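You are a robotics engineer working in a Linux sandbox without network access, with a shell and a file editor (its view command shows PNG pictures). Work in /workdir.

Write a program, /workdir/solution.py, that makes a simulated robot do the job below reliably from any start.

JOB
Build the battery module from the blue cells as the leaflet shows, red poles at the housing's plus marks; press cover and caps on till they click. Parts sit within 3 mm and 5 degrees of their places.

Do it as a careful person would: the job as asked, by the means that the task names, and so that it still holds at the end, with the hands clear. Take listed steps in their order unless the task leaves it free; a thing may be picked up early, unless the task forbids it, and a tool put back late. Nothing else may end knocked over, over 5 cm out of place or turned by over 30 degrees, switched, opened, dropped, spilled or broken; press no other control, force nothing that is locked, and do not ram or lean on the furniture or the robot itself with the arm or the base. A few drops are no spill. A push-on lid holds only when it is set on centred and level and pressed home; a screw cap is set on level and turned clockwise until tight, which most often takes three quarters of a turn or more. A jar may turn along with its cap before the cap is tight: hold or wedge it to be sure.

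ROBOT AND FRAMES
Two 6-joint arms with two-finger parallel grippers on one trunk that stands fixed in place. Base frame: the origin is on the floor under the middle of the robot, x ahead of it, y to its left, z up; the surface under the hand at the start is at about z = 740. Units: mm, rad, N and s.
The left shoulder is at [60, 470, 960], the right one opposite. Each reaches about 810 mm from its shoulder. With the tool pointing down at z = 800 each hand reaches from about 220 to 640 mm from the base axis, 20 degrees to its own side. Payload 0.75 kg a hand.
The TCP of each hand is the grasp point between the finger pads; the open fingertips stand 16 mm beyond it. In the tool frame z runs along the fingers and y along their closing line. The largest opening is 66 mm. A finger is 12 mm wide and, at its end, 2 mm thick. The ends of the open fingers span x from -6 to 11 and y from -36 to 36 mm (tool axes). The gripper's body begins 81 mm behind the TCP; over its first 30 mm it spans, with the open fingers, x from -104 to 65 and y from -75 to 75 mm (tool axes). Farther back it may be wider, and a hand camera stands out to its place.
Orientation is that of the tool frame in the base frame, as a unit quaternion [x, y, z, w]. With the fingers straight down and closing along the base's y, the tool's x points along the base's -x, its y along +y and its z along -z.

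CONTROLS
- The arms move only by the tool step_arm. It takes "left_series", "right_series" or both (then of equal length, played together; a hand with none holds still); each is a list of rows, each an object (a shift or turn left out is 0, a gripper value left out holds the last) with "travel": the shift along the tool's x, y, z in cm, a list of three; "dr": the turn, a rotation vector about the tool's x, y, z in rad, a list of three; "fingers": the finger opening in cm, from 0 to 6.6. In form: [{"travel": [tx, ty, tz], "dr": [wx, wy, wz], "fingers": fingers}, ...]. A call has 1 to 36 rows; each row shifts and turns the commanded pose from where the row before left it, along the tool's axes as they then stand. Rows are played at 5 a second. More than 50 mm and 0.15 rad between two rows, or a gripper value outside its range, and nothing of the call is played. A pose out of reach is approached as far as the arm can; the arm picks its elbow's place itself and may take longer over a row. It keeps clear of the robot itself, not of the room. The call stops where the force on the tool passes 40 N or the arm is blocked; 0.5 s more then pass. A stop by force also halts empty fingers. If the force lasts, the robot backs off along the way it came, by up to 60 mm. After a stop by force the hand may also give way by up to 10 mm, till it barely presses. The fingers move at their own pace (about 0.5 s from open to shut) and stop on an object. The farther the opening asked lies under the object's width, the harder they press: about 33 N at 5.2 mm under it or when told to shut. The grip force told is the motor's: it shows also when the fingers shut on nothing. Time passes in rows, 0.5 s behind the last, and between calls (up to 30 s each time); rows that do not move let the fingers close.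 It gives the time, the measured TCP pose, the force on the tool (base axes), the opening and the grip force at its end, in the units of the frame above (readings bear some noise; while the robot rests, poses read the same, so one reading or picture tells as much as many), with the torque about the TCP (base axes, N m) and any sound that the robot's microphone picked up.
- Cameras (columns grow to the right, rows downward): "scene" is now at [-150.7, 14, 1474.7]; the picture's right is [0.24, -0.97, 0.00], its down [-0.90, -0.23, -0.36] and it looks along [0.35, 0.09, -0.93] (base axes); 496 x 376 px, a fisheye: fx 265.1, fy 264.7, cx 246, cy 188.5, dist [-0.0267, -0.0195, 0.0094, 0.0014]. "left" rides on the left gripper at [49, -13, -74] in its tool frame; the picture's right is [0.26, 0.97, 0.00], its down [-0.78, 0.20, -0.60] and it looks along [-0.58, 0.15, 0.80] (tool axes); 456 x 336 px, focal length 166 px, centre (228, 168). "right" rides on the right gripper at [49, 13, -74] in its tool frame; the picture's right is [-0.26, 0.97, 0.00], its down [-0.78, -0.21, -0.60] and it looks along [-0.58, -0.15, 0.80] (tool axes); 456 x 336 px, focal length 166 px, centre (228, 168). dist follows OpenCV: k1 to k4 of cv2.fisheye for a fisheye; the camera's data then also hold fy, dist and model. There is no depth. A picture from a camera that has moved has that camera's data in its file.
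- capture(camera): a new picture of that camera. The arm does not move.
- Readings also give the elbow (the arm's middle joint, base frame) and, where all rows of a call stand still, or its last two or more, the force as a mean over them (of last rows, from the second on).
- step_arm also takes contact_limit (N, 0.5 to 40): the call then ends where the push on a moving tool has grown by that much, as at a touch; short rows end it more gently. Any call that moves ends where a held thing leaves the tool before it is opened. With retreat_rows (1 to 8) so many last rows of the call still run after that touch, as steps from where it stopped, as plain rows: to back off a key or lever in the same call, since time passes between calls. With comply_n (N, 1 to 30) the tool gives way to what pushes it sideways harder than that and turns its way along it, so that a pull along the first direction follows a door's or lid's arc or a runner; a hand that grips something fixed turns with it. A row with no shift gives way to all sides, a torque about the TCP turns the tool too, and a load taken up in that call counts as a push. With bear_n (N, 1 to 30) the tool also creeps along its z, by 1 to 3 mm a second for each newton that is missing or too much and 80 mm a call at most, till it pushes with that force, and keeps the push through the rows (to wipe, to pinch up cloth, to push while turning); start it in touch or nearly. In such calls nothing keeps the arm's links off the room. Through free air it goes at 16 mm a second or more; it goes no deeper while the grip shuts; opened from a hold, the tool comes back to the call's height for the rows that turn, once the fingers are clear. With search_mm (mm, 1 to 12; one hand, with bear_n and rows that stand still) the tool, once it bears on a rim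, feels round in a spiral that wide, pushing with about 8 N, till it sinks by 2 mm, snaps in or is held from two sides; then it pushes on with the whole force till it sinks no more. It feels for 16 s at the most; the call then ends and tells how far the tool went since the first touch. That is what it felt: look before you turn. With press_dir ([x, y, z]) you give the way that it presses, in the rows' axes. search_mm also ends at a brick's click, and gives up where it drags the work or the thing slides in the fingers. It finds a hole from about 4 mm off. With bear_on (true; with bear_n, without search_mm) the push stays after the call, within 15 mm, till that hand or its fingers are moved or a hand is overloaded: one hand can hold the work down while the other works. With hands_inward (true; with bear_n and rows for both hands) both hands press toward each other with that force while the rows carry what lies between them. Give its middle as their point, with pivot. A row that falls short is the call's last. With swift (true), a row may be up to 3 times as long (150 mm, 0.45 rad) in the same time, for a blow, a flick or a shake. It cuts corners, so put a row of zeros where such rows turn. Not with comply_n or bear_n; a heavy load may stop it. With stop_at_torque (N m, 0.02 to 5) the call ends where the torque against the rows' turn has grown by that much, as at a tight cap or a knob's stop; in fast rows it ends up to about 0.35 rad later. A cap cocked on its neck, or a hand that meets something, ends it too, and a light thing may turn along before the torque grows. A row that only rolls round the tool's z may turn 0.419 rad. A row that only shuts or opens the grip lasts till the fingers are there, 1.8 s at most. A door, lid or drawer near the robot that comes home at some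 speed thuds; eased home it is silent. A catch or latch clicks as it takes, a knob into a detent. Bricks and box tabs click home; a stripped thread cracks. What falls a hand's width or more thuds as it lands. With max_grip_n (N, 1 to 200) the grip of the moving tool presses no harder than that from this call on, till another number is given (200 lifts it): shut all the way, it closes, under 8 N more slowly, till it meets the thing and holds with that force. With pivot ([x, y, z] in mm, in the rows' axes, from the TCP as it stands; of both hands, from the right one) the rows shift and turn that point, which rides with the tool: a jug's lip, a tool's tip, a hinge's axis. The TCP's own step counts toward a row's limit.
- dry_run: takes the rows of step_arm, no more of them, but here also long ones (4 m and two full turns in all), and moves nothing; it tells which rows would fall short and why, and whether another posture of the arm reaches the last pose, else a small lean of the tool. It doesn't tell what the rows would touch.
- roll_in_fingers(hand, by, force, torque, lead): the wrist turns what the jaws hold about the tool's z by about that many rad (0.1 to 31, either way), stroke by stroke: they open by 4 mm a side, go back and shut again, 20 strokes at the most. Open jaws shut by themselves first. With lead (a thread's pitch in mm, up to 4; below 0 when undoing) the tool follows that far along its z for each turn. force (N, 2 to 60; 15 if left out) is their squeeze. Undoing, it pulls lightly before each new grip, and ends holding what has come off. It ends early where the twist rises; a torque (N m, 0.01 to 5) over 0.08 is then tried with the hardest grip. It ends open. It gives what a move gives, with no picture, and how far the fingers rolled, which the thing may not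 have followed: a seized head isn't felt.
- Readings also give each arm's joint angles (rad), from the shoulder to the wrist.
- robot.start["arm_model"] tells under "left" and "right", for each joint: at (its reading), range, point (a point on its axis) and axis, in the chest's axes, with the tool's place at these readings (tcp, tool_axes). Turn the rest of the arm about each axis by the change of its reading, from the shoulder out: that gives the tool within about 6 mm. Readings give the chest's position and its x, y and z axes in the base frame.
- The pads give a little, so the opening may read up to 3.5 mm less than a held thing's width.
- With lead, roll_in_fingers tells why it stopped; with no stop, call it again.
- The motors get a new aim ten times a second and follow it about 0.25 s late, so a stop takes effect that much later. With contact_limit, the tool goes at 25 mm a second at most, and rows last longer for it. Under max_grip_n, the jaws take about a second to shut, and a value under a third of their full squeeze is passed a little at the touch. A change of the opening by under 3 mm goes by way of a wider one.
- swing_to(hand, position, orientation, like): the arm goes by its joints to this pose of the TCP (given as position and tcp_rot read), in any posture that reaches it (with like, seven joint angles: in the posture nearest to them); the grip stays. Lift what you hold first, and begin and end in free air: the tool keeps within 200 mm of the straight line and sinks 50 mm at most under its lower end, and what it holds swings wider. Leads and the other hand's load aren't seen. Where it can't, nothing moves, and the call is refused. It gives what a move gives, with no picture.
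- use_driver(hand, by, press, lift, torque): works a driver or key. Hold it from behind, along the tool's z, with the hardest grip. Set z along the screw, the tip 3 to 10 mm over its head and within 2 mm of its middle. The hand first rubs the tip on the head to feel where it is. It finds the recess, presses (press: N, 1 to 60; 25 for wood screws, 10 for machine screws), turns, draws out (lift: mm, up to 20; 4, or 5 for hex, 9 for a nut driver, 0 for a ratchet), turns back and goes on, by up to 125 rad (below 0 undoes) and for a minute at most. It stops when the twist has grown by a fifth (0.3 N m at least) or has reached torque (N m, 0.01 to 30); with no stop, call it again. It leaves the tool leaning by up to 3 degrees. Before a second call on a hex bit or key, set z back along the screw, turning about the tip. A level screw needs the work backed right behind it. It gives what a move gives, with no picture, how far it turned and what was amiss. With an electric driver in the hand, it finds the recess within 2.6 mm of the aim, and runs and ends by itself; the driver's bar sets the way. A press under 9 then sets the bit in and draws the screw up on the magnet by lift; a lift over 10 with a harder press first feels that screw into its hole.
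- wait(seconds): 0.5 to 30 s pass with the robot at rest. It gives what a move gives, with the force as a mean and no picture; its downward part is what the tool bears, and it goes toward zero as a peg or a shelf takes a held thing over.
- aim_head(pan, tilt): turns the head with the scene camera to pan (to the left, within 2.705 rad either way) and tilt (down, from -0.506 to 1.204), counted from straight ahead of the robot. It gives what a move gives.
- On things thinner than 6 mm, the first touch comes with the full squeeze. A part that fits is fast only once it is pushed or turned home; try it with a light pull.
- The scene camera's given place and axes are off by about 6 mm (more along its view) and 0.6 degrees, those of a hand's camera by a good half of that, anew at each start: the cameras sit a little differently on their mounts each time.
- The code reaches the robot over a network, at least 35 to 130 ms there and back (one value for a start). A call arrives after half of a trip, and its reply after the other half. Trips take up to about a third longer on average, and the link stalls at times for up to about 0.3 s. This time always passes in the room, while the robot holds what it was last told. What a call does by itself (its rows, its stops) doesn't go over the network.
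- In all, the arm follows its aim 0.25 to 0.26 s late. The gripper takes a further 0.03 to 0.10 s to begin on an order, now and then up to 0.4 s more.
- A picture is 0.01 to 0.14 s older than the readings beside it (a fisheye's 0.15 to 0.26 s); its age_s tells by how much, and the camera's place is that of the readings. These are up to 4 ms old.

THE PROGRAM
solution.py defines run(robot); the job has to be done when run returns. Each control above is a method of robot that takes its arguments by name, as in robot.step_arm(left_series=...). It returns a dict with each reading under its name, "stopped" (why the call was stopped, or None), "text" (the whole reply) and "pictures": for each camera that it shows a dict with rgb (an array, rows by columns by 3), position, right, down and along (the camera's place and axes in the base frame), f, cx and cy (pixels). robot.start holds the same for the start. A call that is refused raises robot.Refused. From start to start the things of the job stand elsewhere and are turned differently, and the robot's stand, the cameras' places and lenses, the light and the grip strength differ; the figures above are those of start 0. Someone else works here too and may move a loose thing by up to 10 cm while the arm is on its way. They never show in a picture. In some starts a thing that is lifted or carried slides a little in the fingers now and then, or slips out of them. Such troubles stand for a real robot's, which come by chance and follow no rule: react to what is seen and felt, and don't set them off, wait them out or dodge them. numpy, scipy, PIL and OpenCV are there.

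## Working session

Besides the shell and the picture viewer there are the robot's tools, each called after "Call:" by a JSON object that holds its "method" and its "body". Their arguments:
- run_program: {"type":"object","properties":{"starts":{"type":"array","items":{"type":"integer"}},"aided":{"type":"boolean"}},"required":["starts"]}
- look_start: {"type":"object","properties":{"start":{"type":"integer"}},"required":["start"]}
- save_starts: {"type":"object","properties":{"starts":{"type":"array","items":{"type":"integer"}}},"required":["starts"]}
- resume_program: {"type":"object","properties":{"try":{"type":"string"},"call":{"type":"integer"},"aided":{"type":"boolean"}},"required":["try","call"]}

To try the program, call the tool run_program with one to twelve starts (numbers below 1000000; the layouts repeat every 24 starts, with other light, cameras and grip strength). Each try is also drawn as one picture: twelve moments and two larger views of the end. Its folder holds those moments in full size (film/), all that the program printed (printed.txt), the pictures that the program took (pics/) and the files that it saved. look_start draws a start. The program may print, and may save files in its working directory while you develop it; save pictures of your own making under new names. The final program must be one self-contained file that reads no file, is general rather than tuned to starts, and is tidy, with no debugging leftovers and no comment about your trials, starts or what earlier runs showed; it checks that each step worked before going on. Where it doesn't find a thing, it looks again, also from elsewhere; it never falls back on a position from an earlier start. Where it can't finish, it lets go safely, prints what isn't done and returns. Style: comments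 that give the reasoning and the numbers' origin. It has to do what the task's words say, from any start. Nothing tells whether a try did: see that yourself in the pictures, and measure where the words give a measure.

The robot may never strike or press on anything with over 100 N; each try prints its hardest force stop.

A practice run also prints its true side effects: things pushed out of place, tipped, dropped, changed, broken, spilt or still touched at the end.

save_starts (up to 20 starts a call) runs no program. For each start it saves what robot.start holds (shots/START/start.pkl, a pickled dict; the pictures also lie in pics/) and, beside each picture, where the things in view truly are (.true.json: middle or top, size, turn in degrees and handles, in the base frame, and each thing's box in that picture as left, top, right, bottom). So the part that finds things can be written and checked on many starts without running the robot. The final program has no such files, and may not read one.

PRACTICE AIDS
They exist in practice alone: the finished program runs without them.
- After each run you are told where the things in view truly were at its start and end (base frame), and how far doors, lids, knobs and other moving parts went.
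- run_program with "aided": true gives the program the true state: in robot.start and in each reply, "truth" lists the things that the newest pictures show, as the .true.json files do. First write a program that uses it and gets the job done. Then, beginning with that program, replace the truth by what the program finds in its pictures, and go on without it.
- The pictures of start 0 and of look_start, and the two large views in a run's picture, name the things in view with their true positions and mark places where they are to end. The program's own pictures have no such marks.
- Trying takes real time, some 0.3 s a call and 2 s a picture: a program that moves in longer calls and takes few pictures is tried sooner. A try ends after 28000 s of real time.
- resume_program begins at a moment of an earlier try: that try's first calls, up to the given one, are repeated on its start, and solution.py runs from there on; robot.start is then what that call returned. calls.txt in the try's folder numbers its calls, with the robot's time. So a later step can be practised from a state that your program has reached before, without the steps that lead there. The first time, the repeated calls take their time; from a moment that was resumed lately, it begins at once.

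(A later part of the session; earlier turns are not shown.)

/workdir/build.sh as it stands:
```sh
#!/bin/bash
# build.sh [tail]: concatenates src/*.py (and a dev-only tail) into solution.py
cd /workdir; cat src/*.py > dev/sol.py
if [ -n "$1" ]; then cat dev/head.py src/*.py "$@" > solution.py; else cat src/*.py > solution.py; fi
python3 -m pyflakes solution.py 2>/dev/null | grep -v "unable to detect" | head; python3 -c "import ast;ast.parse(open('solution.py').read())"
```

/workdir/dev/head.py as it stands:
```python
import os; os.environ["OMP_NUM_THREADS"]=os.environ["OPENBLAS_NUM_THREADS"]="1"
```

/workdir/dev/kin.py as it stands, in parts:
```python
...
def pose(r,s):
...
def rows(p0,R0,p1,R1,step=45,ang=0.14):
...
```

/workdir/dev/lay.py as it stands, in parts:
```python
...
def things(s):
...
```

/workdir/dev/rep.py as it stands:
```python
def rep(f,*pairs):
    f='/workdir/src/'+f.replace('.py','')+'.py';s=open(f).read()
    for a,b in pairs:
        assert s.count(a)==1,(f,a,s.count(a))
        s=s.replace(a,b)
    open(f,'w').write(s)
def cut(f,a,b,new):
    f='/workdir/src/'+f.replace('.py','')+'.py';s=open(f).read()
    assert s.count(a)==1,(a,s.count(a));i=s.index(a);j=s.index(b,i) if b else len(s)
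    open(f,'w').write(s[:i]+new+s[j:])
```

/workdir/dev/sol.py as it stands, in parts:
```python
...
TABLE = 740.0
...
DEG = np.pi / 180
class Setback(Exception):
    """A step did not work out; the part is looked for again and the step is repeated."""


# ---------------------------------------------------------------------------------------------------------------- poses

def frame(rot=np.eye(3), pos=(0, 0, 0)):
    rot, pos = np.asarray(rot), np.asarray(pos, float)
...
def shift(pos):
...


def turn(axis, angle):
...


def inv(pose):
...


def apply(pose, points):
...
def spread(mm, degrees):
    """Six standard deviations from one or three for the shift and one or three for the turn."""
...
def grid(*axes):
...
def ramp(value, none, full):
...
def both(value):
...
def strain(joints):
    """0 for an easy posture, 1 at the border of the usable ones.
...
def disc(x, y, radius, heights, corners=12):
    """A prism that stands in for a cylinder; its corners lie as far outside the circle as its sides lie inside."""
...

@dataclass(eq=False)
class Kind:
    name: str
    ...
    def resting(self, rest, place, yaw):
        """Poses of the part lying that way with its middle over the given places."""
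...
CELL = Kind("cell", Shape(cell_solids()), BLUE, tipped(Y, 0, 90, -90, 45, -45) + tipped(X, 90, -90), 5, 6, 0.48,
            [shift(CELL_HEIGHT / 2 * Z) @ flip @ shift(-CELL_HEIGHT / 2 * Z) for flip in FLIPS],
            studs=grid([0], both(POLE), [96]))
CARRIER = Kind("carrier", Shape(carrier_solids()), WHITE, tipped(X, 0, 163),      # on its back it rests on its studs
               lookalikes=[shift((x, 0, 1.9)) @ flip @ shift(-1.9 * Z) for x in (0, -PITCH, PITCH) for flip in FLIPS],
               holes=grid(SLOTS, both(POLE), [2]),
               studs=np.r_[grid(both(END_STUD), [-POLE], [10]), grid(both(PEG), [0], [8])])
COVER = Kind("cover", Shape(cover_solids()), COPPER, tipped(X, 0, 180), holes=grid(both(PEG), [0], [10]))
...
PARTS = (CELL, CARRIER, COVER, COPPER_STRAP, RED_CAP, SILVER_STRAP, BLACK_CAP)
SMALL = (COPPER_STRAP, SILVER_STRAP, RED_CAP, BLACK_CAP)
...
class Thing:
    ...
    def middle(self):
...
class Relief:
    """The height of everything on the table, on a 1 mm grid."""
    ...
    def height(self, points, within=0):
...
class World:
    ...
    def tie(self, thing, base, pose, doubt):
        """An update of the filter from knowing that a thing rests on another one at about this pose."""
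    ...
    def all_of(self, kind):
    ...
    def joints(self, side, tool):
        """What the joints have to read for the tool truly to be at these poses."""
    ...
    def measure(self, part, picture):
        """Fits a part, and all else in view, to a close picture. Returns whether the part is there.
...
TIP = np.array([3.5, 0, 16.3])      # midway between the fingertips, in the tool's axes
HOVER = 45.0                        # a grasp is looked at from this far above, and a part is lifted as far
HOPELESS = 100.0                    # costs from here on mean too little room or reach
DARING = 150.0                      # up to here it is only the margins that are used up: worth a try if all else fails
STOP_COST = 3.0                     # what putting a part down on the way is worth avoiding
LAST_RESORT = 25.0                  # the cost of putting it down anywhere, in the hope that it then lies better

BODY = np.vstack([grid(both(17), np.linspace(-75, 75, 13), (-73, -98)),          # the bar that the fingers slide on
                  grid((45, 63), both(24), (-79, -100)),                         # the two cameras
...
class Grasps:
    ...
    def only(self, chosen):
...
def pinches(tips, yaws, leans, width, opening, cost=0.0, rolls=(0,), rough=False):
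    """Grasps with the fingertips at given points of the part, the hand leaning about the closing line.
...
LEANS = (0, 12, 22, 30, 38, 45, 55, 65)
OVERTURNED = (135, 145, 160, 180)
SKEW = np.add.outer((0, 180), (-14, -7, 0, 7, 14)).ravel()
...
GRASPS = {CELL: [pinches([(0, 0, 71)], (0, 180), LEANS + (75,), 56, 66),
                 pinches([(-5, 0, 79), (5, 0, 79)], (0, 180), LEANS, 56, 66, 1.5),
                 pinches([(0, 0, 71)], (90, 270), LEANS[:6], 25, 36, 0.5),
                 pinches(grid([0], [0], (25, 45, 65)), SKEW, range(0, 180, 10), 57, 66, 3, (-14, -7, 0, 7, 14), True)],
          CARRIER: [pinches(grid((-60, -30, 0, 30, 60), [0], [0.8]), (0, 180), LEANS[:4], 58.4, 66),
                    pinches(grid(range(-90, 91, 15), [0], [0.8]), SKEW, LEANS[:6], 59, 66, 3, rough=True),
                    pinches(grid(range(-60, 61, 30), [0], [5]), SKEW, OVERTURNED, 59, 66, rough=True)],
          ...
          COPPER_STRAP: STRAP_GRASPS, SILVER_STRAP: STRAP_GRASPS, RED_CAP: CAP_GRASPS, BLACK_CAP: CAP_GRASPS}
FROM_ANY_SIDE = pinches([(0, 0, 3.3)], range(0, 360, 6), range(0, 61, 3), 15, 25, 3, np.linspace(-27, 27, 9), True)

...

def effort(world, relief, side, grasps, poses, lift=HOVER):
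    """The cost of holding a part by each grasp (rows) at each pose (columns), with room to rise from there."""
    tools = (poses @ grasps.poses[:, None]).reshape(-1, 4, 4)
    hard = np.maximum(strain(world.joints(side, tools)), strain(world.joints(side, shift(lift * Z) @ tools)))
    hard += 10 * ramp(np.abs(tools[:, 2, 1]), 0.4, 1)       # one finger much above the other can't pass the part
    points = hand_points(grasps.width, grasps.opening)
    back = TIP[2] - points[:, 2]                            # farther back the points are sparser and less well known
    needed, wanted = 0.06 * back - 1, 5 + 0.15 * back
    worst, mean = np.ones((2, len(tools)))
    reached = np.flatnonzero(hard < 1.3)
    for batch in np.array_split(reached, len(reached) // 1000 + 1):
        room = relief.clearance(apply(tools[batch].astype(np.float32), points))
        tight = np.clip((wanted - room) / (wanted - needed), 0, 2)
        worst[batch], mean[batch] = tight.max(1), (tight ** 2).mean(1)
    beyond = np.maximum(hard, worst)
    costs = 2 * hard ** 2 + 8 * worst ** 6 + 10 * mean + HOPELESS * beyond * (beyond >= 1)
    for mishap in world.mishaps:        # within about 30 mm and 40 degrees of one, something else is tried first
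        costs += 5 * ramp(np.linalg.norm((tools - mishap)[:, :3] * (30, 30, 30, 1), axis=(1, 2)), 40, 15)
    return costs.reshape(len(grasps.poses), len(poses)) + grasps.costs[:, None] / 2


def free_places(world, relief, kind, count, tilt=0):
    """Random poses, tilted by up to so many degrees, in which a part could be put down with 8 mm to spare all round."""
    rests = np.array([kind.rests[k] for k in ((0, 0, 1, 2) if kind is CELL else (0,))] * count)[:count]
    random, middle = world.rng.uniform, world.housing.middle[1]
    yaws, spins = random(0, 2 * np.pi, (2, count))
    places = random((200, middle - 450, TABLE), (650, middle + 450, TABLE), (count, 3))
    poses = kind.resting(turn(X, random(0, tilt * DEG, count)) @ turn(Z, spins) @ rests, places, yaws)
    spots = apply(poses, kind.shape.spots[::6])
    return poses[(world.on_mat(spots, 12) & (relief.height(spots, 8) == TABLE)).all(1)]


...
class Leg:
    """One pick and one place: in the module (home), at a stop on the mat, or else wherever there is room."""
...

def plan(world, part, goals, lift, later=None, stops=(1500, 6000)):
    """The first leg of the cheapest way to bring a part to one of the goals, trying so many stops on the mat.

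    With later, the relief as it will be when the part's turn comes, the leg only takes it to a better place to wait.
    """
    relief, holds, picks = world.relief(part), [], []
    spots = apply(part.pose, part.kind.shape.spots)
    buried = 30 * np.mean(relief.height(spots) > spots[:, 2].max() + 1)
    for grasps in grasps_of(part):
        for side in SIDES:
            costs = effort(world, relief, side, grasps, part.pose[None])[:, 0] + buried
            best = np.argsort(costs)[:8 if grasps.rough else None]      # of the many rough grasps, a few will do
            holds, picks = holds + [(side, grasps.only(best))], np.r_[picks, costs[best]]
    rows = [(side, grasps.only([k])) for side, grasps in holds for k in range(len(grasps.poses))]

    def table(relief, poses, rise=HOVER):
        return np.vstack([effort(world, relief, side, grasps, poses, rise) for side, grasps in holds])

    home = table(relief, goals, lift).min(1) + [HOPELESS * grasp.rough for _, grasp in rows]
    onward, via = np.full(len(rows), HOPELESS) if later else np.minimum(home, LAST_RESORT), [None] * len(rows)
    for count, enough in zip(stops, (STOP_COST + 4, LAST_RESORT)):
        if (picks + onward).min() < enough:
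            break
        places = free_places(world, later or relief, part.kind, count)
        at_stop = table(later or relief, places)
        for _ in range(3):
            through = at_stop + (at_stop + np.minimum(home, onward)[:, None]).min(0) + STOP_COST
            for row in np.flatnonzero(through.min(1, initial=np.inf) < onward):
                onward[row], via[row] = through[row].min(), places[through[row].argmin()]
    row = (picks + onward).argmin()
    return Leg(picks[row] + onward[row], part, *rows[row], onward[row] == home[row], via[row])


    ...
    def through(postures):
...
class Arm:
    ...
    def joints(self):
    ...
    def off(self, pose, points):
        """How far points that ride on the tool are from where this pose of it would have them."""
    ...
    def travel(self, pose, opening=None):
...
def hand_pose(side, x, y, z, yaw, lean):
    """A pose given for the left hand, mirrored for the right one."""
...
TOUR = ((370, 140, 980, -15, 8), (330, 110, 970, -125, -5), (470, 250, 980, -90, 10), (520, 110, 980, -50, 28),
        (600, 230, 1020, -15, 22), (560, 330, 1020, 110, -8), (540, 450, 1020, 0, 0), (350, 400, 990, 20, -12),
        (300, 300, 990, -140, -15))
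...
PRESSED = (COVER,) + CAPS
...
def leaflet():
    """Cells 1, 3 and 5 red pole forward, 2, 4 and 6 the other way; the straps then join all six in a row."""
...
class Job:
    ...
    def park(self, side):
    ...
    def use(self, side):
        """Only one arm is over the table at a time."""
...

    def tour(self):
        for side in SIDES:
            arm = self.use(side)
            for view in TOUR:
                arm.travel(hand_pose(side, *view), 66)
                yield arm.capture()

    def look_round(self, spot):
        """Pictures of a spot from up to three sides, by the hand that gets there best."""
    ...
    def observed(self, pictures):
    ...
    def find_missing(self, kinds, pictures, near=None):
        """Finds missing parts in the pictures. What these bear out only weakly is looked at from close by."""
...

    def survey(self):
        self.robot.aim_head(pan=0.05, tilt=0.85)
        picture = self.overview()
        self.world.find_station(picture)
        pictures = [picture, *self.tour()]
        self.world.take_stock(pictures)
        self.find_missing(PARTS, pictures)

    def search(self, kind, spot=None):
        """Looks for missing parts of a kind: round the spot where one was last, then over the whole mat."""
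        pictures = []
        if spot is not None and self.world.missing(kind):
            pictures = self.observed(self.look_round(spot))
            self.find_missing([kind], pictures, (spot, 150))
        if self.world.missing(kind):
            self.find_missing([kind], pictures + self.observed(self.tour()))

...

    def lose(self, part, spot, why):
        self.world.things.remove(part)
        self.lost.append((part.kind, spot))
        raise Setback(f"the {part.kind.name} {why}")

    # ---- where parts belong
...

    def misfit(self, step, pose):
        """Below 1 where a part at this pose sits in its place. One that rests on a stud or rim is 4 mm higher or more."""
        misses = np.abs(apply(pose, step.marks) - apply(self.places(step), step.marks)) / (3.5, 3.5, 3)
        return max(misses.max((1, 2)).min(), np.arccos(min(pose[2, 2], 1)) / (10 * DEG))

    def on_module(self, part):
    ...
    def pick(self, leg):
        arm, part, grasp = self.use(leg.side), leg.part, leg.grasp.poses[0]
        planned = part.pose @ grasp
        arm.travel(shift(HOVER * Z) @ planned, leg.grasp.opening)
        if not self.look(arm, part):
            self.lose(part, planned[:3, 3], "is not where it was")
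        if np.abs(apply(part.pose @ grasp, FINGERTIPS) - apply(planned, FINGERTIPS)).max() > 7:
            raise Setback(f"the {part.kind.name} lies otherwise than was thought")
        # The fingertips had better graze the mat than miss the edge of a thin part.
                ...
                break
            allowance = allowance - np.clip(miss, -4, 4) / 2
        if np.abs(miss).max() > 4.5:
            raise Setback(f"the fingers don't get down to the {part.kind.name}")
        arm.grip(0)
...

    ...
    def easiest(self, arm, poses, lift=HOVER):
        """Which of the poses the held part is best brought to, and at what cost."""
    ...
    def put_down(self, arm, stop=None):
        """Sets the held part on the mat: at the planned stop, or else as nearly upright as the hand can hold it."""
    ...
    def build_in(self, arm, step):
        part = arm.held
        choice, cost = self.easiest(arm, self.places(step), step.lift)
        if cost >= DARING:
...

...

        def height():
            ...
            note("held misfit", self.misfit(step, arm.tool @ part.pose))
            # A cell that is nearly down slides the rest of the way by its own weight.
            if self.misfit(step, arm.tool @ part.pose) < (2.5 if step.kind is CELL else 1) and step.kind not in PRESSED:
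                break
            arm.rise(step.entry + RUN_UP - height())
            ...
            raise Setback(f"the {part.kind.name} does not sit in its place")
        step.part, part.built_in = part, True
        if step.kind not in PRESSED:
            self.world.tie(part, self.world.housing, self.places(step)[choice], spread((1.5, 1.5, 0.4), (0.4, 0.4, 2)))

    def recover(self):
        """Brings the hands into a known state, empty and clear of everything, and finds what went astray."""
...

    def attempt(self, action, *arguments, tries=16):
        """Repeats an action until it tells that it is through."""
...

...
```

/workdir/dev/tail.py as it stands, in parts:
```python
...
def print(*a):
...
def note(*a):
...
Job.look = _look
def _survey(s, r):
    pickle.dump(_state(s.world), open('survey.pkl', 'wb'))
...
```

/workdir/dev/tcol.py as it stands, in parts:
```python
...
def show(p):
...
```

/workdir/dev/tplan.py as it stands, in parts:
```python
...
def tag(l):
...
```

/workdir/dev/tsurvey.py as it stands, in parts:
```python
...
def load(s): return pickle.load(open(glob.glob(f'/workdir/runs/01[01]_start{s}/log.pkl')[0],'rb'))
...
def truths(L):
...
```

```bash
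cd /workdir/dev; cat > /tmp/e.py <<'EOF'
from rep import *
cut('e_plans','BODY = np.vstack','@dataclass(eq=False)\nclass Grasps','''# The outline of the hand, from the task's figures and from pictures of it.
BODY = np.vstack([grid((-17, 0, 17), np.linspace(-75, 75, 13), (-73, -98)),      # the bar that the fingers slide on
                  grid((45, 63), (-24, 0, 24), (-73, -92)),                      # the two cameras
                  grid(np.linspace(-118, -40, 7), np.linspace(-22, 22, 4), [-92]), grid((-72, -118), both(22), [-137]),
                  disc(0, 0, 35, (-135, -160, -185, -210, -235), 8)])            # the wrist


def finger_points(backs, gaps):
    """Points on the fingers, so far back from their tips; they taper toward the tips."""
    back, across, outer, sign, gap = grid(backs, (-1, 0, 1), (0, 1), both(1), gaps).T
    thickness = np.where(outer, np.minimum(2.5 + 0.44 * back, 26), 0.1 * back)
    width = np.interp(back, (0, 62, 70, 88), (5.5, 29, 22, 20))
    return np.c_[TIP[0] + across * width, sign * (gap / 2 + thickness), TIP[2] - back]


def hand_points(*gaps):
    return np.vstack([finger_points((0, 4, 8, 13, 19, 26, 34, 43, 53, 62, 78), gaps), BODY]).astype(np.float32)


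''')
rep('e_plans',
('''          CARRIER: [pinches(grid((-60, -30, 0, 30, 60), [0], [0.8]), (0, 180), LEANS[:4], 58.4, 66),
''','''          CARRIER: [pinches(grid((-30, 0, 30), [0], [-OVERREACH]), (0, 180), LEANS[:4], 58.4, 66),
                    pinches(grid((-60, -30, 0, 30, 60), [0], [0.8]), (0, 180), LEANS[:4], 58.4, 66, 2),
'''),
('''OVERTURNED = ''','''OVERREACH = 6.0         # the thin carrier is held this far up the fingers if it can be, so that it may slide a little
OVERTURNED = '''),
('''    needed, wanted = 0.06 * back - 1,''','''    needed, wanted = 0.04 * back - 1,'''),
('''        costs += 5 * ramp(np.linalg.norm((tools - mishap)[:, :3] * (30, 30, 30, 1), axis=(1, 2)), 40, 15)
''','''        alike = ramp(np.linalg.norm((tools - mishap)[:, :3] * (30, 30, 30, 1), axis=(1, 2)), 40, 15)
        costs += (5 + 0.1 * costs) * alike
'''),
('''    places = random((200, middle - 450, TABLE), (650, middle + 450, TABLE), (count, 3))
''','''    drop = 10 * (tilt > 0)      # a part that is held askew may have the fingertips under it
    places = random((200, middle - 450, TABLE), (650, middle + 450, TABLE + drop), (count, 3))
'''))
cut('e_plans','FROM_ANY_SIDE = ','def effort(','''FROM_ANY_SIDE = pinches([(0, 0, 0)], range(0, 360, 6), range(0, 61, 3), 15, 25, 3, np.linspace(-27, 27, 9), True)


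def rough_grasps(part):
    """A small part can be pinched however it lies, wherever the fingers pass it; a standing one also by its very top."""
    heights = apply(part.pose, part.kind.shape.corners)[:, 2]
    low, costs = np.full(len(FROM_ANY_SIDE.poses), heights.min() + 3.3), FROM_ANY_SIDE.costs
    high = heights.max() - 3.5 - FROM_ANY_SIDE.width * np.abs(FROM_ANY_SIDE.poses[:, 2, 1])     # for the upper finger
    tools = np.vstack([shift(np.outer(level, Z) + part.middle * (1, 1, 0)) @ FROM_ANY_SIDE.poses for level in (low, high)])
    fingertips = apply(tools, finger_points((0, 4, 8, 13), [FROM_ANY_SIDE.opening]))
    usable = (Relief([part]).height(fingertips, 2) < fingertips[..., 2] + 1).all(1)
    usable &= np.r_[low < high + 1.5, (high > low + 1.5) & (abs(part.pose[2, 2]) > 0.9)]
    return replace(FROM_ANY_SIDE, poses=inv(part.pose) @ tools, costs=np.r_[costs, costs + 6]).only(usable)


''')
cut('e_plans','def plan(world','    rows = [(side','''def ways_to_pick(world, part, *without):
    """Hands with their grasps, and the cost of picking the part up by each grasp if the other things named were gone."""
    relief, holds, costs = world.relief(part, *without), [], []

    def offer(grasps):
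        for side in SIDES:
            efforts = effort(world, relief, side, grasps, part.pose[None])[:, 0]
            best = np.argsort(efforts)[:8 if grasps.rough else None]    # of the many rough grasps, a few will do
            holds.append((side, grasps.only(best)))
            costs.extend(efforts[best])

    for grasps in GRASPS[part.kind]:
        offer(grasps)
    if part.kind in SMALL and min(costs) > EASY:
        offer(rough_grasps(part))
    spots = apply(part.pose, part.kind.shape.spots)
    buried = np.mean(relief.height(spots) > spots[:, 2].max() + 1)
    return holds, np.array(costs) + 30 * buried


def in_the_way(world, part):
    """A loose neighbour without which the part would be much easier to pick up, if there is one."""
    def distance(thing):
        return np.linalg.norm(thing.middle - part.middle)

    cost = ways_to_pick(world, part)[1].min()
    near = sorted((thing for thing in world.things if thing.kind in PARTS and not thing.built_in and thing is not part
                   and distance(thing) < 170 and cost > LAST_RESORT / 2), key=distance)
    for count, thing in enumerate(near, 1):
        if ways_to_pick(world, part, *near[:count])[1].min() < cost - 10:
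            return thing
    return None


def plan(world, part, goals, lift, later=None, stops=(1500, 6000)):
    """The first leg of the cheapest way to bring a part to one of the goals, trying so many stops on the mat.

    With later, the relief as it will be when the part's turn comes, the leg only takes it to a better place to wait.
    """
    relief = world.relief(part)
    holds, picks = ways_to_pick(world, part)
''')
rep('e_plans',
('''    onward, via = np.full(len(rows), HOPELESS) if later else np.minimum(home, LAST_RESORT), [None] * len(rows)
    for count, enough in zip(stops, (STOP_COST + 4, LAST_RESORT)):
''','''    onward, via = np.full(len(rows), LAST_RESORT) if later else np.minimum(home, LAST_RESORT), [None] * len(rows)
    for count, enough in zip(stops, (STOP_COST + EASY, LAST_RESORT)):
'''),
('''HOPELESS = 100.0 ''','''EASY = 4.0                          # costs up to here leave ample room and reach
HOPELESS = 100.0 '''))

rep('a_geometry',('''    """A step did not work out; the part is looked for again and the step is repeated."""
''','''    """A step did not work out; the part is looked for again and the step is repeated."""

    def __init__(self, what, tries=1):
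        super().__init__(what)
        self.tries = tries      # how many of the step's tries this uses up
'''))

rep('g_job',
('''    def tour(self):
        for side in SIDES:
            arm = self.use(side)
            for view in TOUR:
                arm.travel(hand_pose(side, *view), 66)
''','''    def tour(self, variety=0):
        """Pictures from all views of the TOUR, each turned at random by up to so many degrees."""
        for side in SIDES:
            arm = self.use(side)
            for view in TOUR:
                poses = hand_pose(side, *view) @ turn(Z, self.world.rng.uniform(-variety, variety, 3) * DEG)
                arm.travel(poses[strain(self.world.joints(side, poses)).argmin()], 66)
'''),
('''    def survey(self):
        self.robot.aim_head(pan=0.05, tilt=0.85)
''','''    def survey(self, pans):
        self.world.things.clear()
        self.robot.aim_head(pan=next(pans), tilt=0.85)
'''),
('''        self.find_missing(PARTS, pictures)
''','''        self.find_missing(PARTS, pictures)
        return True
'''),
('self.observed(self.tour()))','self.observed(self.tour(25)))'),
('''    def lose(self, part, spot, why):
        self.world.things.remove(part)
        self.lost.append((part.kind, spot))
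        raise Setback(f"the {part.kind.name} {why}")
''','''    def lose(self, part, spot, why, tries=1):
        self.world.things.remove(part)
        self.lost.append((part.kind, spot))
        raise Setback(f"the {part.kind.name} {why}", tries)
'''),
('''    def misfit(self, step, pose):
''','''    def goals(self, step):
        """Where the hand needs room: fingers that reach below the carrier may stop on the cells and let it drop."""
        return shift(OVERREACH * Z * (step.kind is CARRIER)) @ self.places(step)

    def misfit(self, step, pose):
'''),
('''        if np.abs(miss).max() > 4.5:
''','''        # A rough grasp will do as long as the fingertips get past the part's top.
        spare = apply(part.pose, part.kind.shape.corners)[:, 2].max() - 3 - apply(target, TIP[None])[0, 2]
        if np.abs(miss[:2]).max() > 4.5 or miss[2] > max(4.5, spare * leg.grasp.rough):
'''),
('self.easiest(arm, self.places(step), step.lift)','self.easiest(arm, self.goals(step), step.lift)'),
('''            # A cell that is nearly down slides the rest of the way by its own weight.
            if self.misfit(step, arm.tool @ part.pose) < (2.5 if step.kind is CELL else 1) and step.kind not in PRESSED:
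''','''            # A cell or the carrier that is nearly down slides the rest of the way by its own weight.
            slack = 2.6 if step.kind in (CELL, CARRIER) else 1
            if step.kind not in PRESSED and self.misfit(step, arm.tool @ part.pose) < slack:
'''),
('''        step.part, part.built_in = part, True
        if step.kind not in PRESSED:
            self.world.tie(part, self.world.housing, self.places(step)[choice], spread((1.5, 1.5, 0.4), (0.4, 0.4, 2)))
''','''        self.accept(step, part)

    def accept(self, step, part):
        """Ticks a step off. That its part rests on the module tells the filter how level it is, and how high."""
        step.part, part.built_in = part, True
        if step.kind not in PRESSED:
            place = max(self.places(step), key=lambda place: place[:3, 0] @ part.pose[:3, 0])
            self.world.tie(part, self.world.housing, place, spread((1.5, 1.5, 0.4), (0.4, 0.4, 2)))
'''))
cut('g_job','    def attempt(self',None,'''    def attempt(self, action, *arguments, tries=20):
        """Repeats an action until it tells that it is through."""
        while tries > 0:
            try:
                self.recover()
                if action(*arguments):
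                    return True
                tries -= 1
            except (Setback, ValueError) as setback:        # the latter: a fit or a plan with nothing to go by
                print("Setback:", setback)
                self.world.mishaps += [arm.tool for arm in self.arms.values()]
                tries -= getattr(setback, "tries", 1)
        return False

    # ---- the order of work

    def module(self):
        return [Thing(step.kind, self.places(step)[0], None) for step in self.steps]

    def move_aside(self, part, limit):
        """Puts a part where it can wait for its turn, unless that costs more than the limit. Returns whether it did."""
        step = next(step for step in self.steps if step.kind is part.kind and not step.part)
        later = Relief([thing for thing in self.world.things if thing is not part] + self.module())
        leg = plan(self.world, part, self.goals(step), step.lift, later)
        note("ROOM", leg)
        if leg.cost < limit:
            self.put_down(self.pick(leg), leg.stop)
        return leg.cost < limit

    def clear_way(self, part):
        """Moves aside a neighbour that keeps the hand from a part. Returns whether it did."""
        neighbour = in_the_way(self.world, part)
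        return neighbour is not None and self.move_aside(neighbour, HOPELESS)

    def make_room(self):
        """Moves a part that the finished module would shut in, while the housing is empty. Returns if none is left."""
        world = self.world
        staying = [thing for thing in world.things if thing.kind not in (CELL, CARRIER)]
        for part in (part for kind in (CARRIER, COVER) + SMALL for part in world.all_of(kind)):
            later = Relief([thing for thing in staying if thing is not part] + self.module())
            cost = min(effort(world, later, side, grasps, part.pose[None]).min()
                       for side in SIDES for grasps in GRASPS[part.kind] if not grasps.rough)
            limit = DARING + LAST_RESORT if cost >= HOPELESS else cost + 2 * STOP_COST + EASY
            if cost > 6 and (cost >= HOPELESS and self.clear_way(part) or self.move_aside(part, limit)):
                return False
        return True

    def fell_into_place(self, step, part):
        """Whether a part that got out of the fingers sits right all the same, as pictures from several sides show."""
        if step.kind in PRESSED or self.misfit(step, part.pose) > 1.5:
            return False
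        found = [self.world.measure(part, picture) for picture in self.look_round(part.middle)]
        return any(found) and self.misfit(step, part.pose) < 1

    def advance(self, step):
        """Takes a part one leg nearer to the step's place. Returns whether it is there."""
        def loose():
            return [part for part in self.world.all_of(step.kind) if not part.built_in]

        if not loose():
            self.search(step.kind)
        if not loose():
            raise Setback(f"no {step.kind.name} is to be seen", 5)
        parts = [part for part in loose() if self.on_module(part)][:1] or loose()
        if self.fell_into_place(step, parts[0]):
            self.accept(step, parts[0])
            return True
        goals = self.goals(step)
        part = min(parts, key=lambda part: plan(self.world, part, goals, step.lift, stops=()).cost)
        if self.clear_way(part):
            return False
        leg = plan(self.world, part, goals, step.lift)
        note("LEG", leg)
        if leg.cost >= DARING + LAST_RESORT:
            self.lose(part, part.middle, "can't be reached", 3)
        arm = self.pick(leg)
        if leg.home:
            self.build_in(arm, step)
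        else:
            self.put_down(arm, leg.stop)
        return step.part is not None

    def build(self):
        if not self.attempt(self.survey, iter((0.05, -0.2, 0.3)), tries=3):
            return
        self.attempt(self.make_room)
        for step in self.steps:
            if not self.attempt(self.advance, step):
                return

    def withdraw(self):
        for side in SIDES:
            self.park(side)
        return True


def run(robot):
    job = Job(robot)
    job.build()
    job.attempt(job.withdraw, tries=4)
    undone = [step.kind.name for step in job.steps if not step.part]
    print("Not done: " + ", ".join(undone) if undone else "The module is built.")
''')
EOF
PYTHONPATH=. python3 /tmp/e.py; cd ..; sed -i 's/^def _survey(s, r):/def _survey(s, r, *a):/' dev/tail.py; cat src/*.py > dev/sol.py; cat dev/snap.py dev/tsurvey.py dev/all.sh
```

```text
import pickle,glob
from sol import *
np.set_printoptions(precision=1,suppress=True,linewidth=190)
KIND={k.name:k for k in FIXTURES+PARTS}
NAME = {'blue cell': CELL, 'module housing': HOUSING, 'busbar carrier': CARRIER, 'copper strap': COPPER_STRAP, 'silver strap': SILVER_STRAP, 'busbar cover': COVER, 'red pole cap': RED_CAP, 'black pole cap': BLACK_CAP}
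def world_of(s):
    w=World();w.things=[Thing(KIND[n],p,sl,h,b) for n,p,sl,h,b in s['things']];w.errors={k:v.copy() for k,v in s['errors'].items()};w.mounts=dict(s['mounts']);w.seen_at=dict(s['seen_at']);w.covariance=s['cov'].copy();w.mat=Shape([(s['mat'],MAT)]);return w
def load(f):
    s=pickle.load(open(f,'rb'));w=world_of(s);d=dict(s['data']);d['rgb']=cv2.imdecode(d['rgb'],1)
    pal=Palette();pal.mat,pal.level=s['palette'];p=Picture(s['side'],d,pal,s['reply']);w.place_camera(p)
    return s,w,p,w.things[s['part']]
def error(s,w,p,part):
    c=[t for t in s['truth'] if NAME.get(t['name']) is part.kind]
    if not c: return np.full(3,np.nan),np.full(3,np.nan)
    pose=w.tool(p.camera,p.joints)@part.pose if part.hand else part.pose
    m=apply(inv(w.housing.pose)@pose,part.kind.shape.middle[None])[0]
    H=shift((*s['H']['centre'][:2],746))@turn(Z,s['H']['yaw']*DEG)
    q=apply(inv(H),np.array([t['centre'] for t in c],float));i=np.linalg.norm(q-m,axis=1).argmin()
    return q[i],m-q[i]
def overlay(w,p,k=2,fingers=True):
    im=cv2.resize(p.rgb,None,fx=k,fy=k,interpolation=cv2.INTER_CUBIC);sc=w.scene(p)
    for i in list(range(len(w.things)))+([len(sc)-2,len(sc)-1] if fingers else []):
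        for u in p.project(apply(sc[i][1],p.outline(sc,i)[0])): cv2.circle(im,tuple(np.round(((u+.5)*k-.5)*4).astype(int)),3,(255,255,0) if i<len(w.things) else (255,0,0),-1,cv2.LINE_AA,2)
    return im
import time,sys,pickle,glob
from sol import *
import sol
from mont import mont
np.set_printoptions(precision=2,suppress=True,linewidth=170)
LIM=5
def load(s): return pickle.load(open(glob.glob(f'/workdir/runs/01[01]_start{s}/log.pkl')[0],'rb'))
NAME={'blue cell':CELL,'module housing':HOUSING,'busbar carrier':CARRIER,'copper strap':COPPER_STRAP,'silver strap':SILVER_STRAP,'busbar cover':COVER,'red pole cap':RED_CAP,'black pole cap':BLACK_CAP,'module leaflet':LEAFLET}
def truths(L):
    T=[]
    for l in L:
        for t in l['truth']:
            if t['name'] in NAME and not any(t['name']==u['name'] and np.linalg.norm(np.subtract(t['centre'],u['centre']))<4 for u in T): T.append(t)
    return T
def overlay(w,p,k=2):
    im=cv2.resize(p.rgb,None,fx=k,fy=k,interpolation=cv2.INTER_CUBIC);sc=w.scene(p)
    for i in range(len(sc)):
        if sc[i][0] is w.mat: continue
        P=p.outline(sc,i)[0]
        for u in p.project(apply(sc[i][1],P)): cv2.circle(im,tuple(np.round(((u+.5)*k-.5)*4).astype(int)),3,(255,255,0),-1,cv2.LINE_AA,2)
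    return im
def compare(w,T,verbose=False):
    pairs=[];out=[]
    for th in w.things:
        c=[t for t in T if NAME[t['name']] is th.kind]
        if not c:
            if th.kind not in FIXTURES: out.append(f'EXTRA {th.kind.name} {th.middle.round()} q{th.quality:.2f}')
            continue
        t=min(c,key=lambda t:np.linalg.norm(t['centre']-th.middle))
        if th.kind is HOUSING: t['centre'][2]=790
        if np.linalg.norm(t['centre']-th.middle)>28: out.append(f'EXTRA {th.kind.name} {th.middle.round()} q{getattr(th,"quality",0):.2f}')
        else: pairs.append((th,t))
    out+=[f"MISS {t['name']} {t['centre']}" for t in T if not any(t is u for _,u in pairs)]
    A=np.array([th.middle for th,t in pairs if th.kind is not LEAFLET]);B=np.array([t['centre'] for th,t in pairs if th.kind is not LEAFLET])
    A[:,2]=B[:,2]=0;R=Rotation.align_vectors(B-B.mean(0),A-A.mean(0))[0];g=R.as_rotvec()[2]/DEG;E=[];sc=np.sqrt(((A-A.mean(0))**2).sum()/((B-B.mean(0))**2).sum())
    for th,t in pairs:
        e=R.apply(th.middle-A.mean(0))+B.mean(0)-t['centre'];M=R.as_matrix()@th.pose[:3,:3]
        tilt=np.degrees(np.arccos(np.clip(M[2,2],-1,1)));dy=0
        if t['tilt']<20 and 'cap' not in t['name']:
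            per=180 if th.kind in(COPPER_STRAP,SILVER_STRAP,COVER) else 360
            dy=(np.degrees(np.arctan2(M[1,0],M[0,0]))-t['yaw']+per/2)%per-per/2
        if th.kind is not LEAFLET: E.append(np.linalg.norm(e))
        if verbose or np.linalg.norm(e)>(12 if th.kind is LEAFLET else LIM) or abs(dy)>LIM+1 or abs(tilt-t['tilt'])>LIM+1: out.append(f"{th.kind.name} {t['centre']} e{e.round(1)} yaw{dy:.1f} tilt{tilt:.1f}/{t['tilt']} q{getattr(th,'quality',0):.2f}")
    return f'n={len(w.things)-6} gauge {(A-B).mean(0).round(1)} {g:.1f} scale {sc:.4f} med {np.median(E):.1f} minq {min(getattr(t,"quality",1) for t in w.things):.2f}',out
def survey(s,idx=None):
    L=load(s);P={c:Palette() for c in('scene','left','right')}
    ps=[Picture(l['cam'],l['pic'],P[l['cam']],l['r']) for i,l in enumerate(L) if idx is None or i in idx]
    w=World();w.find_station(ps[0]);w.take_stock(ps);n=len(w.things);w.find_parts(ps,PARTS,unusual=True)
    if len(w.things)>n: print('  late',[(t.kind.name,t.middle.round(),round(w.presence(t,ps),2)) for t in w.things[n:]])
    for th in w.things: th.quality=1 if th.kind in FIXTURES else w.presence(th,ps)
    return w,ps,truths(L)
if __name__=='__main__':
    for s in eval(sys.argv[1]):
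        t=time.time();w,ps,T=survey(s);a,out=compare(w,T,len(sys.argv)>2)
        print(s,'%.0fs'%(time.time()-t),a,*['\n    '+o for o in out],flush=True)
        pickle.dump([(th.kind.name,th.pose) for th in w.things]+[None,w.mat.solids[0],w.errors],open(f'/tmp/w{s}.pkl','wb'))
        if len(sys.argv)>2: mont([overlay(w,ps[i]) for i in eval(sys.argv[2])],3,k=.65)
#!/bin/bash
# all.sh script : runs script on both halves of the layouts
cd /workdir; cat src/*.py > dev/sol.py; cd dev; export OMP_NUM_THREADS=1
python3 $1 "range(48,60)" > /tmp/o1 2>&1 & python3 $1 "range(60,72)" > /tmp/o2 2>&1; wait; cat /tmp/o1 /tmp/o2 | cut -c1-${2:-120}
```

```bash
cd /workdir; grep -n "def rough_grasps\|def in_the_way\|def fell_into_place\|OVERREACH" src/*.py | head; python3 -m pyflakes dev/sol.py | head; sed -n '/def make_room/,/def fell_into/p' src/g_job.py
```

```text
src/e_plans.py:60:OVERREACH = 6.0         # the thin carrier is held this far up the fingers if it can be, so that it may slide a little
src/e_plans.py:69:          CARRIER: [pinches(grid((-30, 0, 30), [0], [-OVERREACH]), (0, 180), LEANS[:4], 58.4, 66),
src/e_plans.py:80:def rough_grasps(part):
src/e_plans.py:157:def in_the_way(world, part):
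src/g_job.py:179:        return shift(OVERREACH * Z * (step.kind is CARRIER)) @ self.places(step)
src/g_job.py:377:    def fell_into_place(self, step, part):
    def make_room(self):
        """Moves a part that the finished module would shut in, while the housing is empty. Returns if none is left."""
        world = self.world
        staying = [thing for thing in world.things if thing.kind not in (CELL, CARRIER)]
        for part in (part for kind in (CARRIER, COVER) + SMALL for part in world.all_of(kind)):
            later = Relief([thing for thing in staying if thing is not part] + self.module())
            cost = min(effort(world, later, side, grasps, part.pose[None]).min()
                       for side in SIDES for grasps in GRASPS[part.kind] if not grasps.rough)
            limit = DARING + LAST_RESORT if cost >= HOPELESS else cost + 2 * STOP_COST + EASY
            if cost > 6 and (cost >= HOPELESS and self.clear_way(part) or self.move_aside(part, limit)):
                return False
        return True
    def fell_into_place(self, step, part):
python3.13: No module named pyflakes
```

```bash
cd /workdir/dev; cat > /tmp/e.py <<'EOF'
from rep import *
rep('e_plans',('''    return holds, np.array(costs) + 30 * buried
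''','''    return holds, np.array(costs) + 30 * buried
'''),
('''    row = (picks + onward).argmin()
    return Leg(picks[row] + onward[row], part, *rows[row], onward[row] == home[row], via[row])
''','''    costs = np.where(picks < DARING, picks + onward, np.inf)
    row = costs.argmin()
    return Leg(costs[row], part, *rows[row], onward[row] == home[row], via[row])
'''))
rep('g_job',('limit = DARING + LAST_RESORT if cost','limit = np.inf if cost'),
('if leg.cost >= DARING + LAST_RESORT:','if leg.cost == np.inf:'))
EOF
PYTHONPATH=. python3 /tmp/e.py; cat > tjob.py <<'EOF'
# dry simulation of the job's decisions on surveyed worlds (no robot)
from tplan import *
import sol
class Fake(Job):
    def __init__(s,w): s.world=w;s.steps=leaflet();s.lost=[];s.arms={};s.o=[]
    def pick(s,leg):
        s.leg=leg;T=leg.part.pose@leg.grasp.poses[0]
        s.o.append((f"[{leg.part.kind.name[:3]}{leg.part.middle[:2].round().astype(int)}" if not leg.home and (leg.cost>15 or s.room) else '')+tag(leg)+(f':{leg.cost:.0f}' if leg.cost>15 else '')+('D' if leg.part.kind is CARRIER and apply(leg.grasp.poses[0],TIP[None])[0,2]<-1 else '')+(']' if not leg.home and (leg.cost>15 or s.room) else ''));return None
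    def put_down(s,arm,stop=None):
        l=s.leg
        if stop is None:
            for tilt in (0,20,40,60,90,180):
                st=free_places(s.world,s.world.relief(l.part),l.part.kind,6000,tilt);c=effort(s.world,s.world.relief(l.part),l.side,l.grasp,st)[0]
                if c.min()<HOPELESS: break
            stop=st[c.argmin()];s.o.append(f'(t{tilt})');stop=l.part.kind.resting(np.eye(4),(*stop[:2,3],TABLE),0)
        l.part.pose=stop
    def build_in(s,arm,step): s.leg.part.pose=s.places(step)[0];step.part=s.leg.part;step.part.built_in=True
    def search(s,*a): pass
    def recover(s): pass
sol.note=lambda *a:None
if __name__=='__main__':
  for n in eval(sys.argv[1]):
    j=Fake(world(n));t0=time.time();j.room=True;j.attempt(j.make_room);j.room=False
    for step in j.steps:
        if not j.attempt(j.advance,step,tries=5): j.o.append('FAIL '+step.kind.name)
    print(n,'%.0fs'%(time.time()-t0),' '.join(j.o),flush=True)
EOF
./all.sh tjob.py 260
```

```text
48 12s l12 l0 l12 l0 l12 lx l12 r30 l0 l12 l12 r38 r30 l45 r12 r38 l22 r22
49 14s [cop[572  91]l~] l12 l22 l30 l12 l22 l r22 r30 l12 l30 r30 r45 r45 l0 lx r12 r30 l0 r22
50 17s r55 l38 l r12 lx r30 l r22 [cel[644 332]l~:18] r r12 r12 r30 r12 r12 r30x r12x r38 r45 r12 r38 r22
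51 15s [sil[585  79]l~] l12 l0 l12 l0 l0 l12 r l0 l0 l30 l30 rx l0 rx l0 l12 l22 l38 l22 l22
52 11s l12 l22 l30 l12 l22 l r12 r0 r30 r12 r12 r30x r38 l12 l38 r22 r38 r22
53 16s [red[610 -44]r] l22 l38 r12x l38 l r12 l r12 r12 r30 r22 r12 r22 r12 r45 r38x r12 l22 r38
54 12s [car[600 -59]r~] l12 l22 l30 l12 l22 [cel[289 388]l~:18] l r22 r30 l12 r45 r30 r38 r30 l0 r12 r38 l38 r22
55 14s l12 l22 l45x l12 [cel[257 230]l~:17] l r12 [cel[606 165]l~:17] l r22 r r12 l30x r22 r12 r22 r12 r30 l45 r22 l0 r0
56 12s l12 l22 l30 l12 l22 l r22 l0 l12x r45 r30 r38 r30 rx l0 r12 r38 l0 l38
57 18s [cop[608 -16]r~] l22 l38 l r12 l38 l r22 lx r12 r12 l30 r22 r12 r38x r22 l22 r0 r12 l22 l r0
58 16s [cov[660 -92]r~] l22 l45x l r38x l38 l r45 [cel[682 198]l~:24] l r30 r l30 l30 r45 r38x r45x r22 rx l12 r12 r38 l22 r55
59 20s [cop[ 609 -120]r~] [cop[575  17]l~:130] l22 l38 l r12 l38 l45 lx r12 r12 r30 r22 r12 r22 l38 rx l12 r12 r12 l22 r22
60 20s r38 l38 l r12 l38 l r22 l r12 r22 r38 r22 r12 r30 r12 l12 r12 r22 l22 l r0
61 16s [red[575  44]l~] l12 l30 l38 l22 l r30 l r22 r30 l22 r30 r22 l12 r22 r45 r12 r30 l0 r22
62 12s [cop[ 694 -304]r~] l12 l22 l30 l12 l22 l38 r12 l12 r22 r12 l12 l38x l12 r12 r12 l38 r0
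63 15s [cop[545  49]l~] l12 l0 l12 l0 l0 [cel[249 415]l~:18] l l22 r30 l0 l0 r30 l12x r22 l0 l12 r38 l22 l22
64 19s [cop[554 -41]r~] [red[523   9]l] l12 l12 l22 l0 l12 l l22 r30 l0 l12 r12 r30 r12 r45 lx r12 r22 l0 r0
65 15s [sil[613 -42]r~] l22 l38 l r12 l38 r38 [cel[656 348]l~:16] r r0 r12 r30 r22 r12 r12 r0 l12 r0 r12 r38 r0
66 16s [cop[608 -31]r~] l22 l38 l r12 l38 lx r12 l~ r12 r12 l22 r22 r12 r12 r12x l12 r0 r12 r38 r55
67 14s [cop[579 -81]r] l22 l38 l r12 l38 l r12 l r12 r12 r30 r22 r12 r22 r38x l12 r12 r22 l22 r22
68 13s [sil[543  50]lx] l12 l0 l12 l0 l0 [cel[595 303]l~:17] l l12 r30 l0 l30x r30 l30x r45x l12 l12 r30 l22 l22
69 18s [sil[588 114]lx] l12 l0 l12 l0 l12 l12 [car[ 383 -228]r:20] r l22 l0 l0 rx l12 rx l0 rx l0 l12 rx l12 r l12 l22 l22
70 17s r45 l38 l r12 l r30 l r12 [cel[273 291]l~:16] r r12 r22 r30 r22 r12 r12 r30 r30 r12 r12 l22 r0
Setback: no copper strap is to be seen
71 17s [cop[604  -8]r~:17] l12 l22 l30 l38 l l22 l~ r22 l22 l12 r38 r30 r38 FAIL copper strap l12 r22 r30 r l0 r22
```

```bash
cd /workdir/dev; python3 - <<'EOF'
from tplan import *
w=world(71)
for t in w.things: print(t.kind.name,t.middle.round(),round(t.pose[2,2],2))
for t in truths(load(71)): print(t['name'],t['centre'],t['tilt'],t['yaw'])
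EOF
grep -E "SURVEY|SEARCHED" ../runs/018_start143/trace.txt | head -3
```

```text
housing [487.  44. 789.] 1.0
tray [468. 350. 753.] 1.0
rack [ 581. -256.  746.] 1.0
bin [ 830. -394.  802.] 1.0
clipboard [849. 567. 743.] 1.0
leaflet [776. -40. 874.] 1.0
cell [596. 173. 790.] 1.0
cell [760. 303. 789.] 1.0
cell [452. 292. 796.] 1.0
cell [639. 293. 791.] 1.0
cell [457. 377. 796.] 1.0
cell [423. 494. 790.] 1.0
carrier [ 336. -115.  756.] 0.97
cover [ 477. -198.  748.] 1.0
copper strap [604.  -8. 745.] 1.0
copper strap [ 375. -270.  745.] 1.0
copper strap [ 319. -338.  745.] 1.0
copper strap [ 358. -414.  745.] 1.0
red cap [ 407. -189.  750.] 1.0
silver strap [363.  92. 745.] 1.0
silver strap [ 591. -115.  745.] 1.0
black cap [ 278. -126.  750.] 1.0
blue cell [449.0, 298.0, 797.0] 0 40.0
blue cell [454.0, 382.0, 797.0] 0 154.0
blue cell [420.0, 500.0, 791.0] 0 -82.0
blue cell [593.0, 179.0, 791.0] 0 -21.0
blue cell [635.0, 299.0, 791.0] 0 88.0
blue cell [755.0, 308.0, 791.0] 0 109.0
busbar carrier [335.0, -109.0, 756.0] 14 -90.0
copper strap [317.0, -332.0, 745.0] 0 -31.0
copper strap [374.0, -264.0, 745.0] 0 -22.0
copper strap [357.0, -408.0, 745.0] 0 52.0
copper strap [359.0, -111.0, 745.0] 0 92.0
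copper strap [602.0, -2.0, 745.0] 0 117.0
silver strap [589.0, -108.0, 745.0] 0 177.0
silver strap [361.0, 97.0, 745.0] 0 -38.0
busbar cover [475.0, -192.0, 748.0] 0 -87.0
red pole cap [406.0, -184.0, 750.0] 0 109.0
black pole cap [277.0, -121.0, 750.0] 0 81.0
module housing [485.0, 50.0, 793.0] 0 -90.0
module leaflet [773.0, -33.0, 873.0] 0 -83.0
SURVEY [('copper', 4)] [495.  62. 789.] cpu 28
SEARCHED copper strap [612.8  11.6 744.4] -> [([613.0, 11.0, 745.0], np.float64(1.0)), ([372.0, -101.0, 745.0], np.float64(1.0))]  true [ 161. -124.   -1.] yaw 2 tilt 0 err [ 0.8 -0.6  0.8]
SEARCHED copper strap [612.4  11.2 744.8] -> [([613.0, 11.0, 745.0], np.float64(1.0))]  true [ 51. 118.  -1.] yaw 27 tilt 0 err [ 1.6 -0.7  0.3]
```

```bash
cd /workdir/dev; cat > /tmp/e.py <<'EOF'
from rep import *
rep('g_job',('return shift(OVERREACH * Z * (step.kind is CARRIER)) @','return shift((OVERREACH + 3) * Z * (step.kind is CARRIER)) @'),
('''        def loose():
            return [part for part in self.world.all_of(step.kind) if not part.built_in]
''','''        def loose(kind=step.kind):
            return [part for part in self.world.all_of(kind) if not part.built_in]
'''),
('''        if not loose():
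            raise Setback(f"no {step.kind.name} is to be seen", 5)
''','''        if not loose():
            for cover in loose(COVER) if step.kind in SMALL else ():    # the last thing left that could hide it
                self.move_aside(cover, HOPELESS)
            raise Setback(f"no {step.kind.name} is to be seen", 5)
'''))
EOF
PYTHONPATH=. python3 /tmp/e.py; cd ..; cat src/*.py > dev/sol.py; cd dev; OMP_NUM_THREADS=1 python3 tjob.py "(48,52,59,61)"; cd ..; ./build.sh dev/tail.py; rm -rf /tmp/src_019; cp -r src /tmp/src_019
```

```text
48 11s l12 l0 l12 l0 l12 lx l12 r30D l0 l12 l12 r38 r30 l45 r12 r38 l22 r22
52 11s l12 l22 l30 l12 l22 l r12 r0 r30 r12 r12 r30x r38 l12 l38 r22 r38 r22
59 19s [cop[ 609 -120]r~] [cop[575  17]l~:130] l22 l38 l r12 l38 l45 lx r12 r12D r30 r22 r12 r22 l38 rx l12 r12 r12 l22 r22
61 15s [red[575  44]l~] l12 l30 l38 l22 l r30 l r22 r30D l22 r30 r22 l12 r22 r45 r12 r30 l0 r22
```

```bash
cd /workdir; ls runs | tail -2; ls -la solution.py; grep -c "fell_into_place" solution.py
```

```text
018_start141
018_start143
-rw-r--r-- 1 agent agent 113039 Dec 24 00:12 solution.py
2
```

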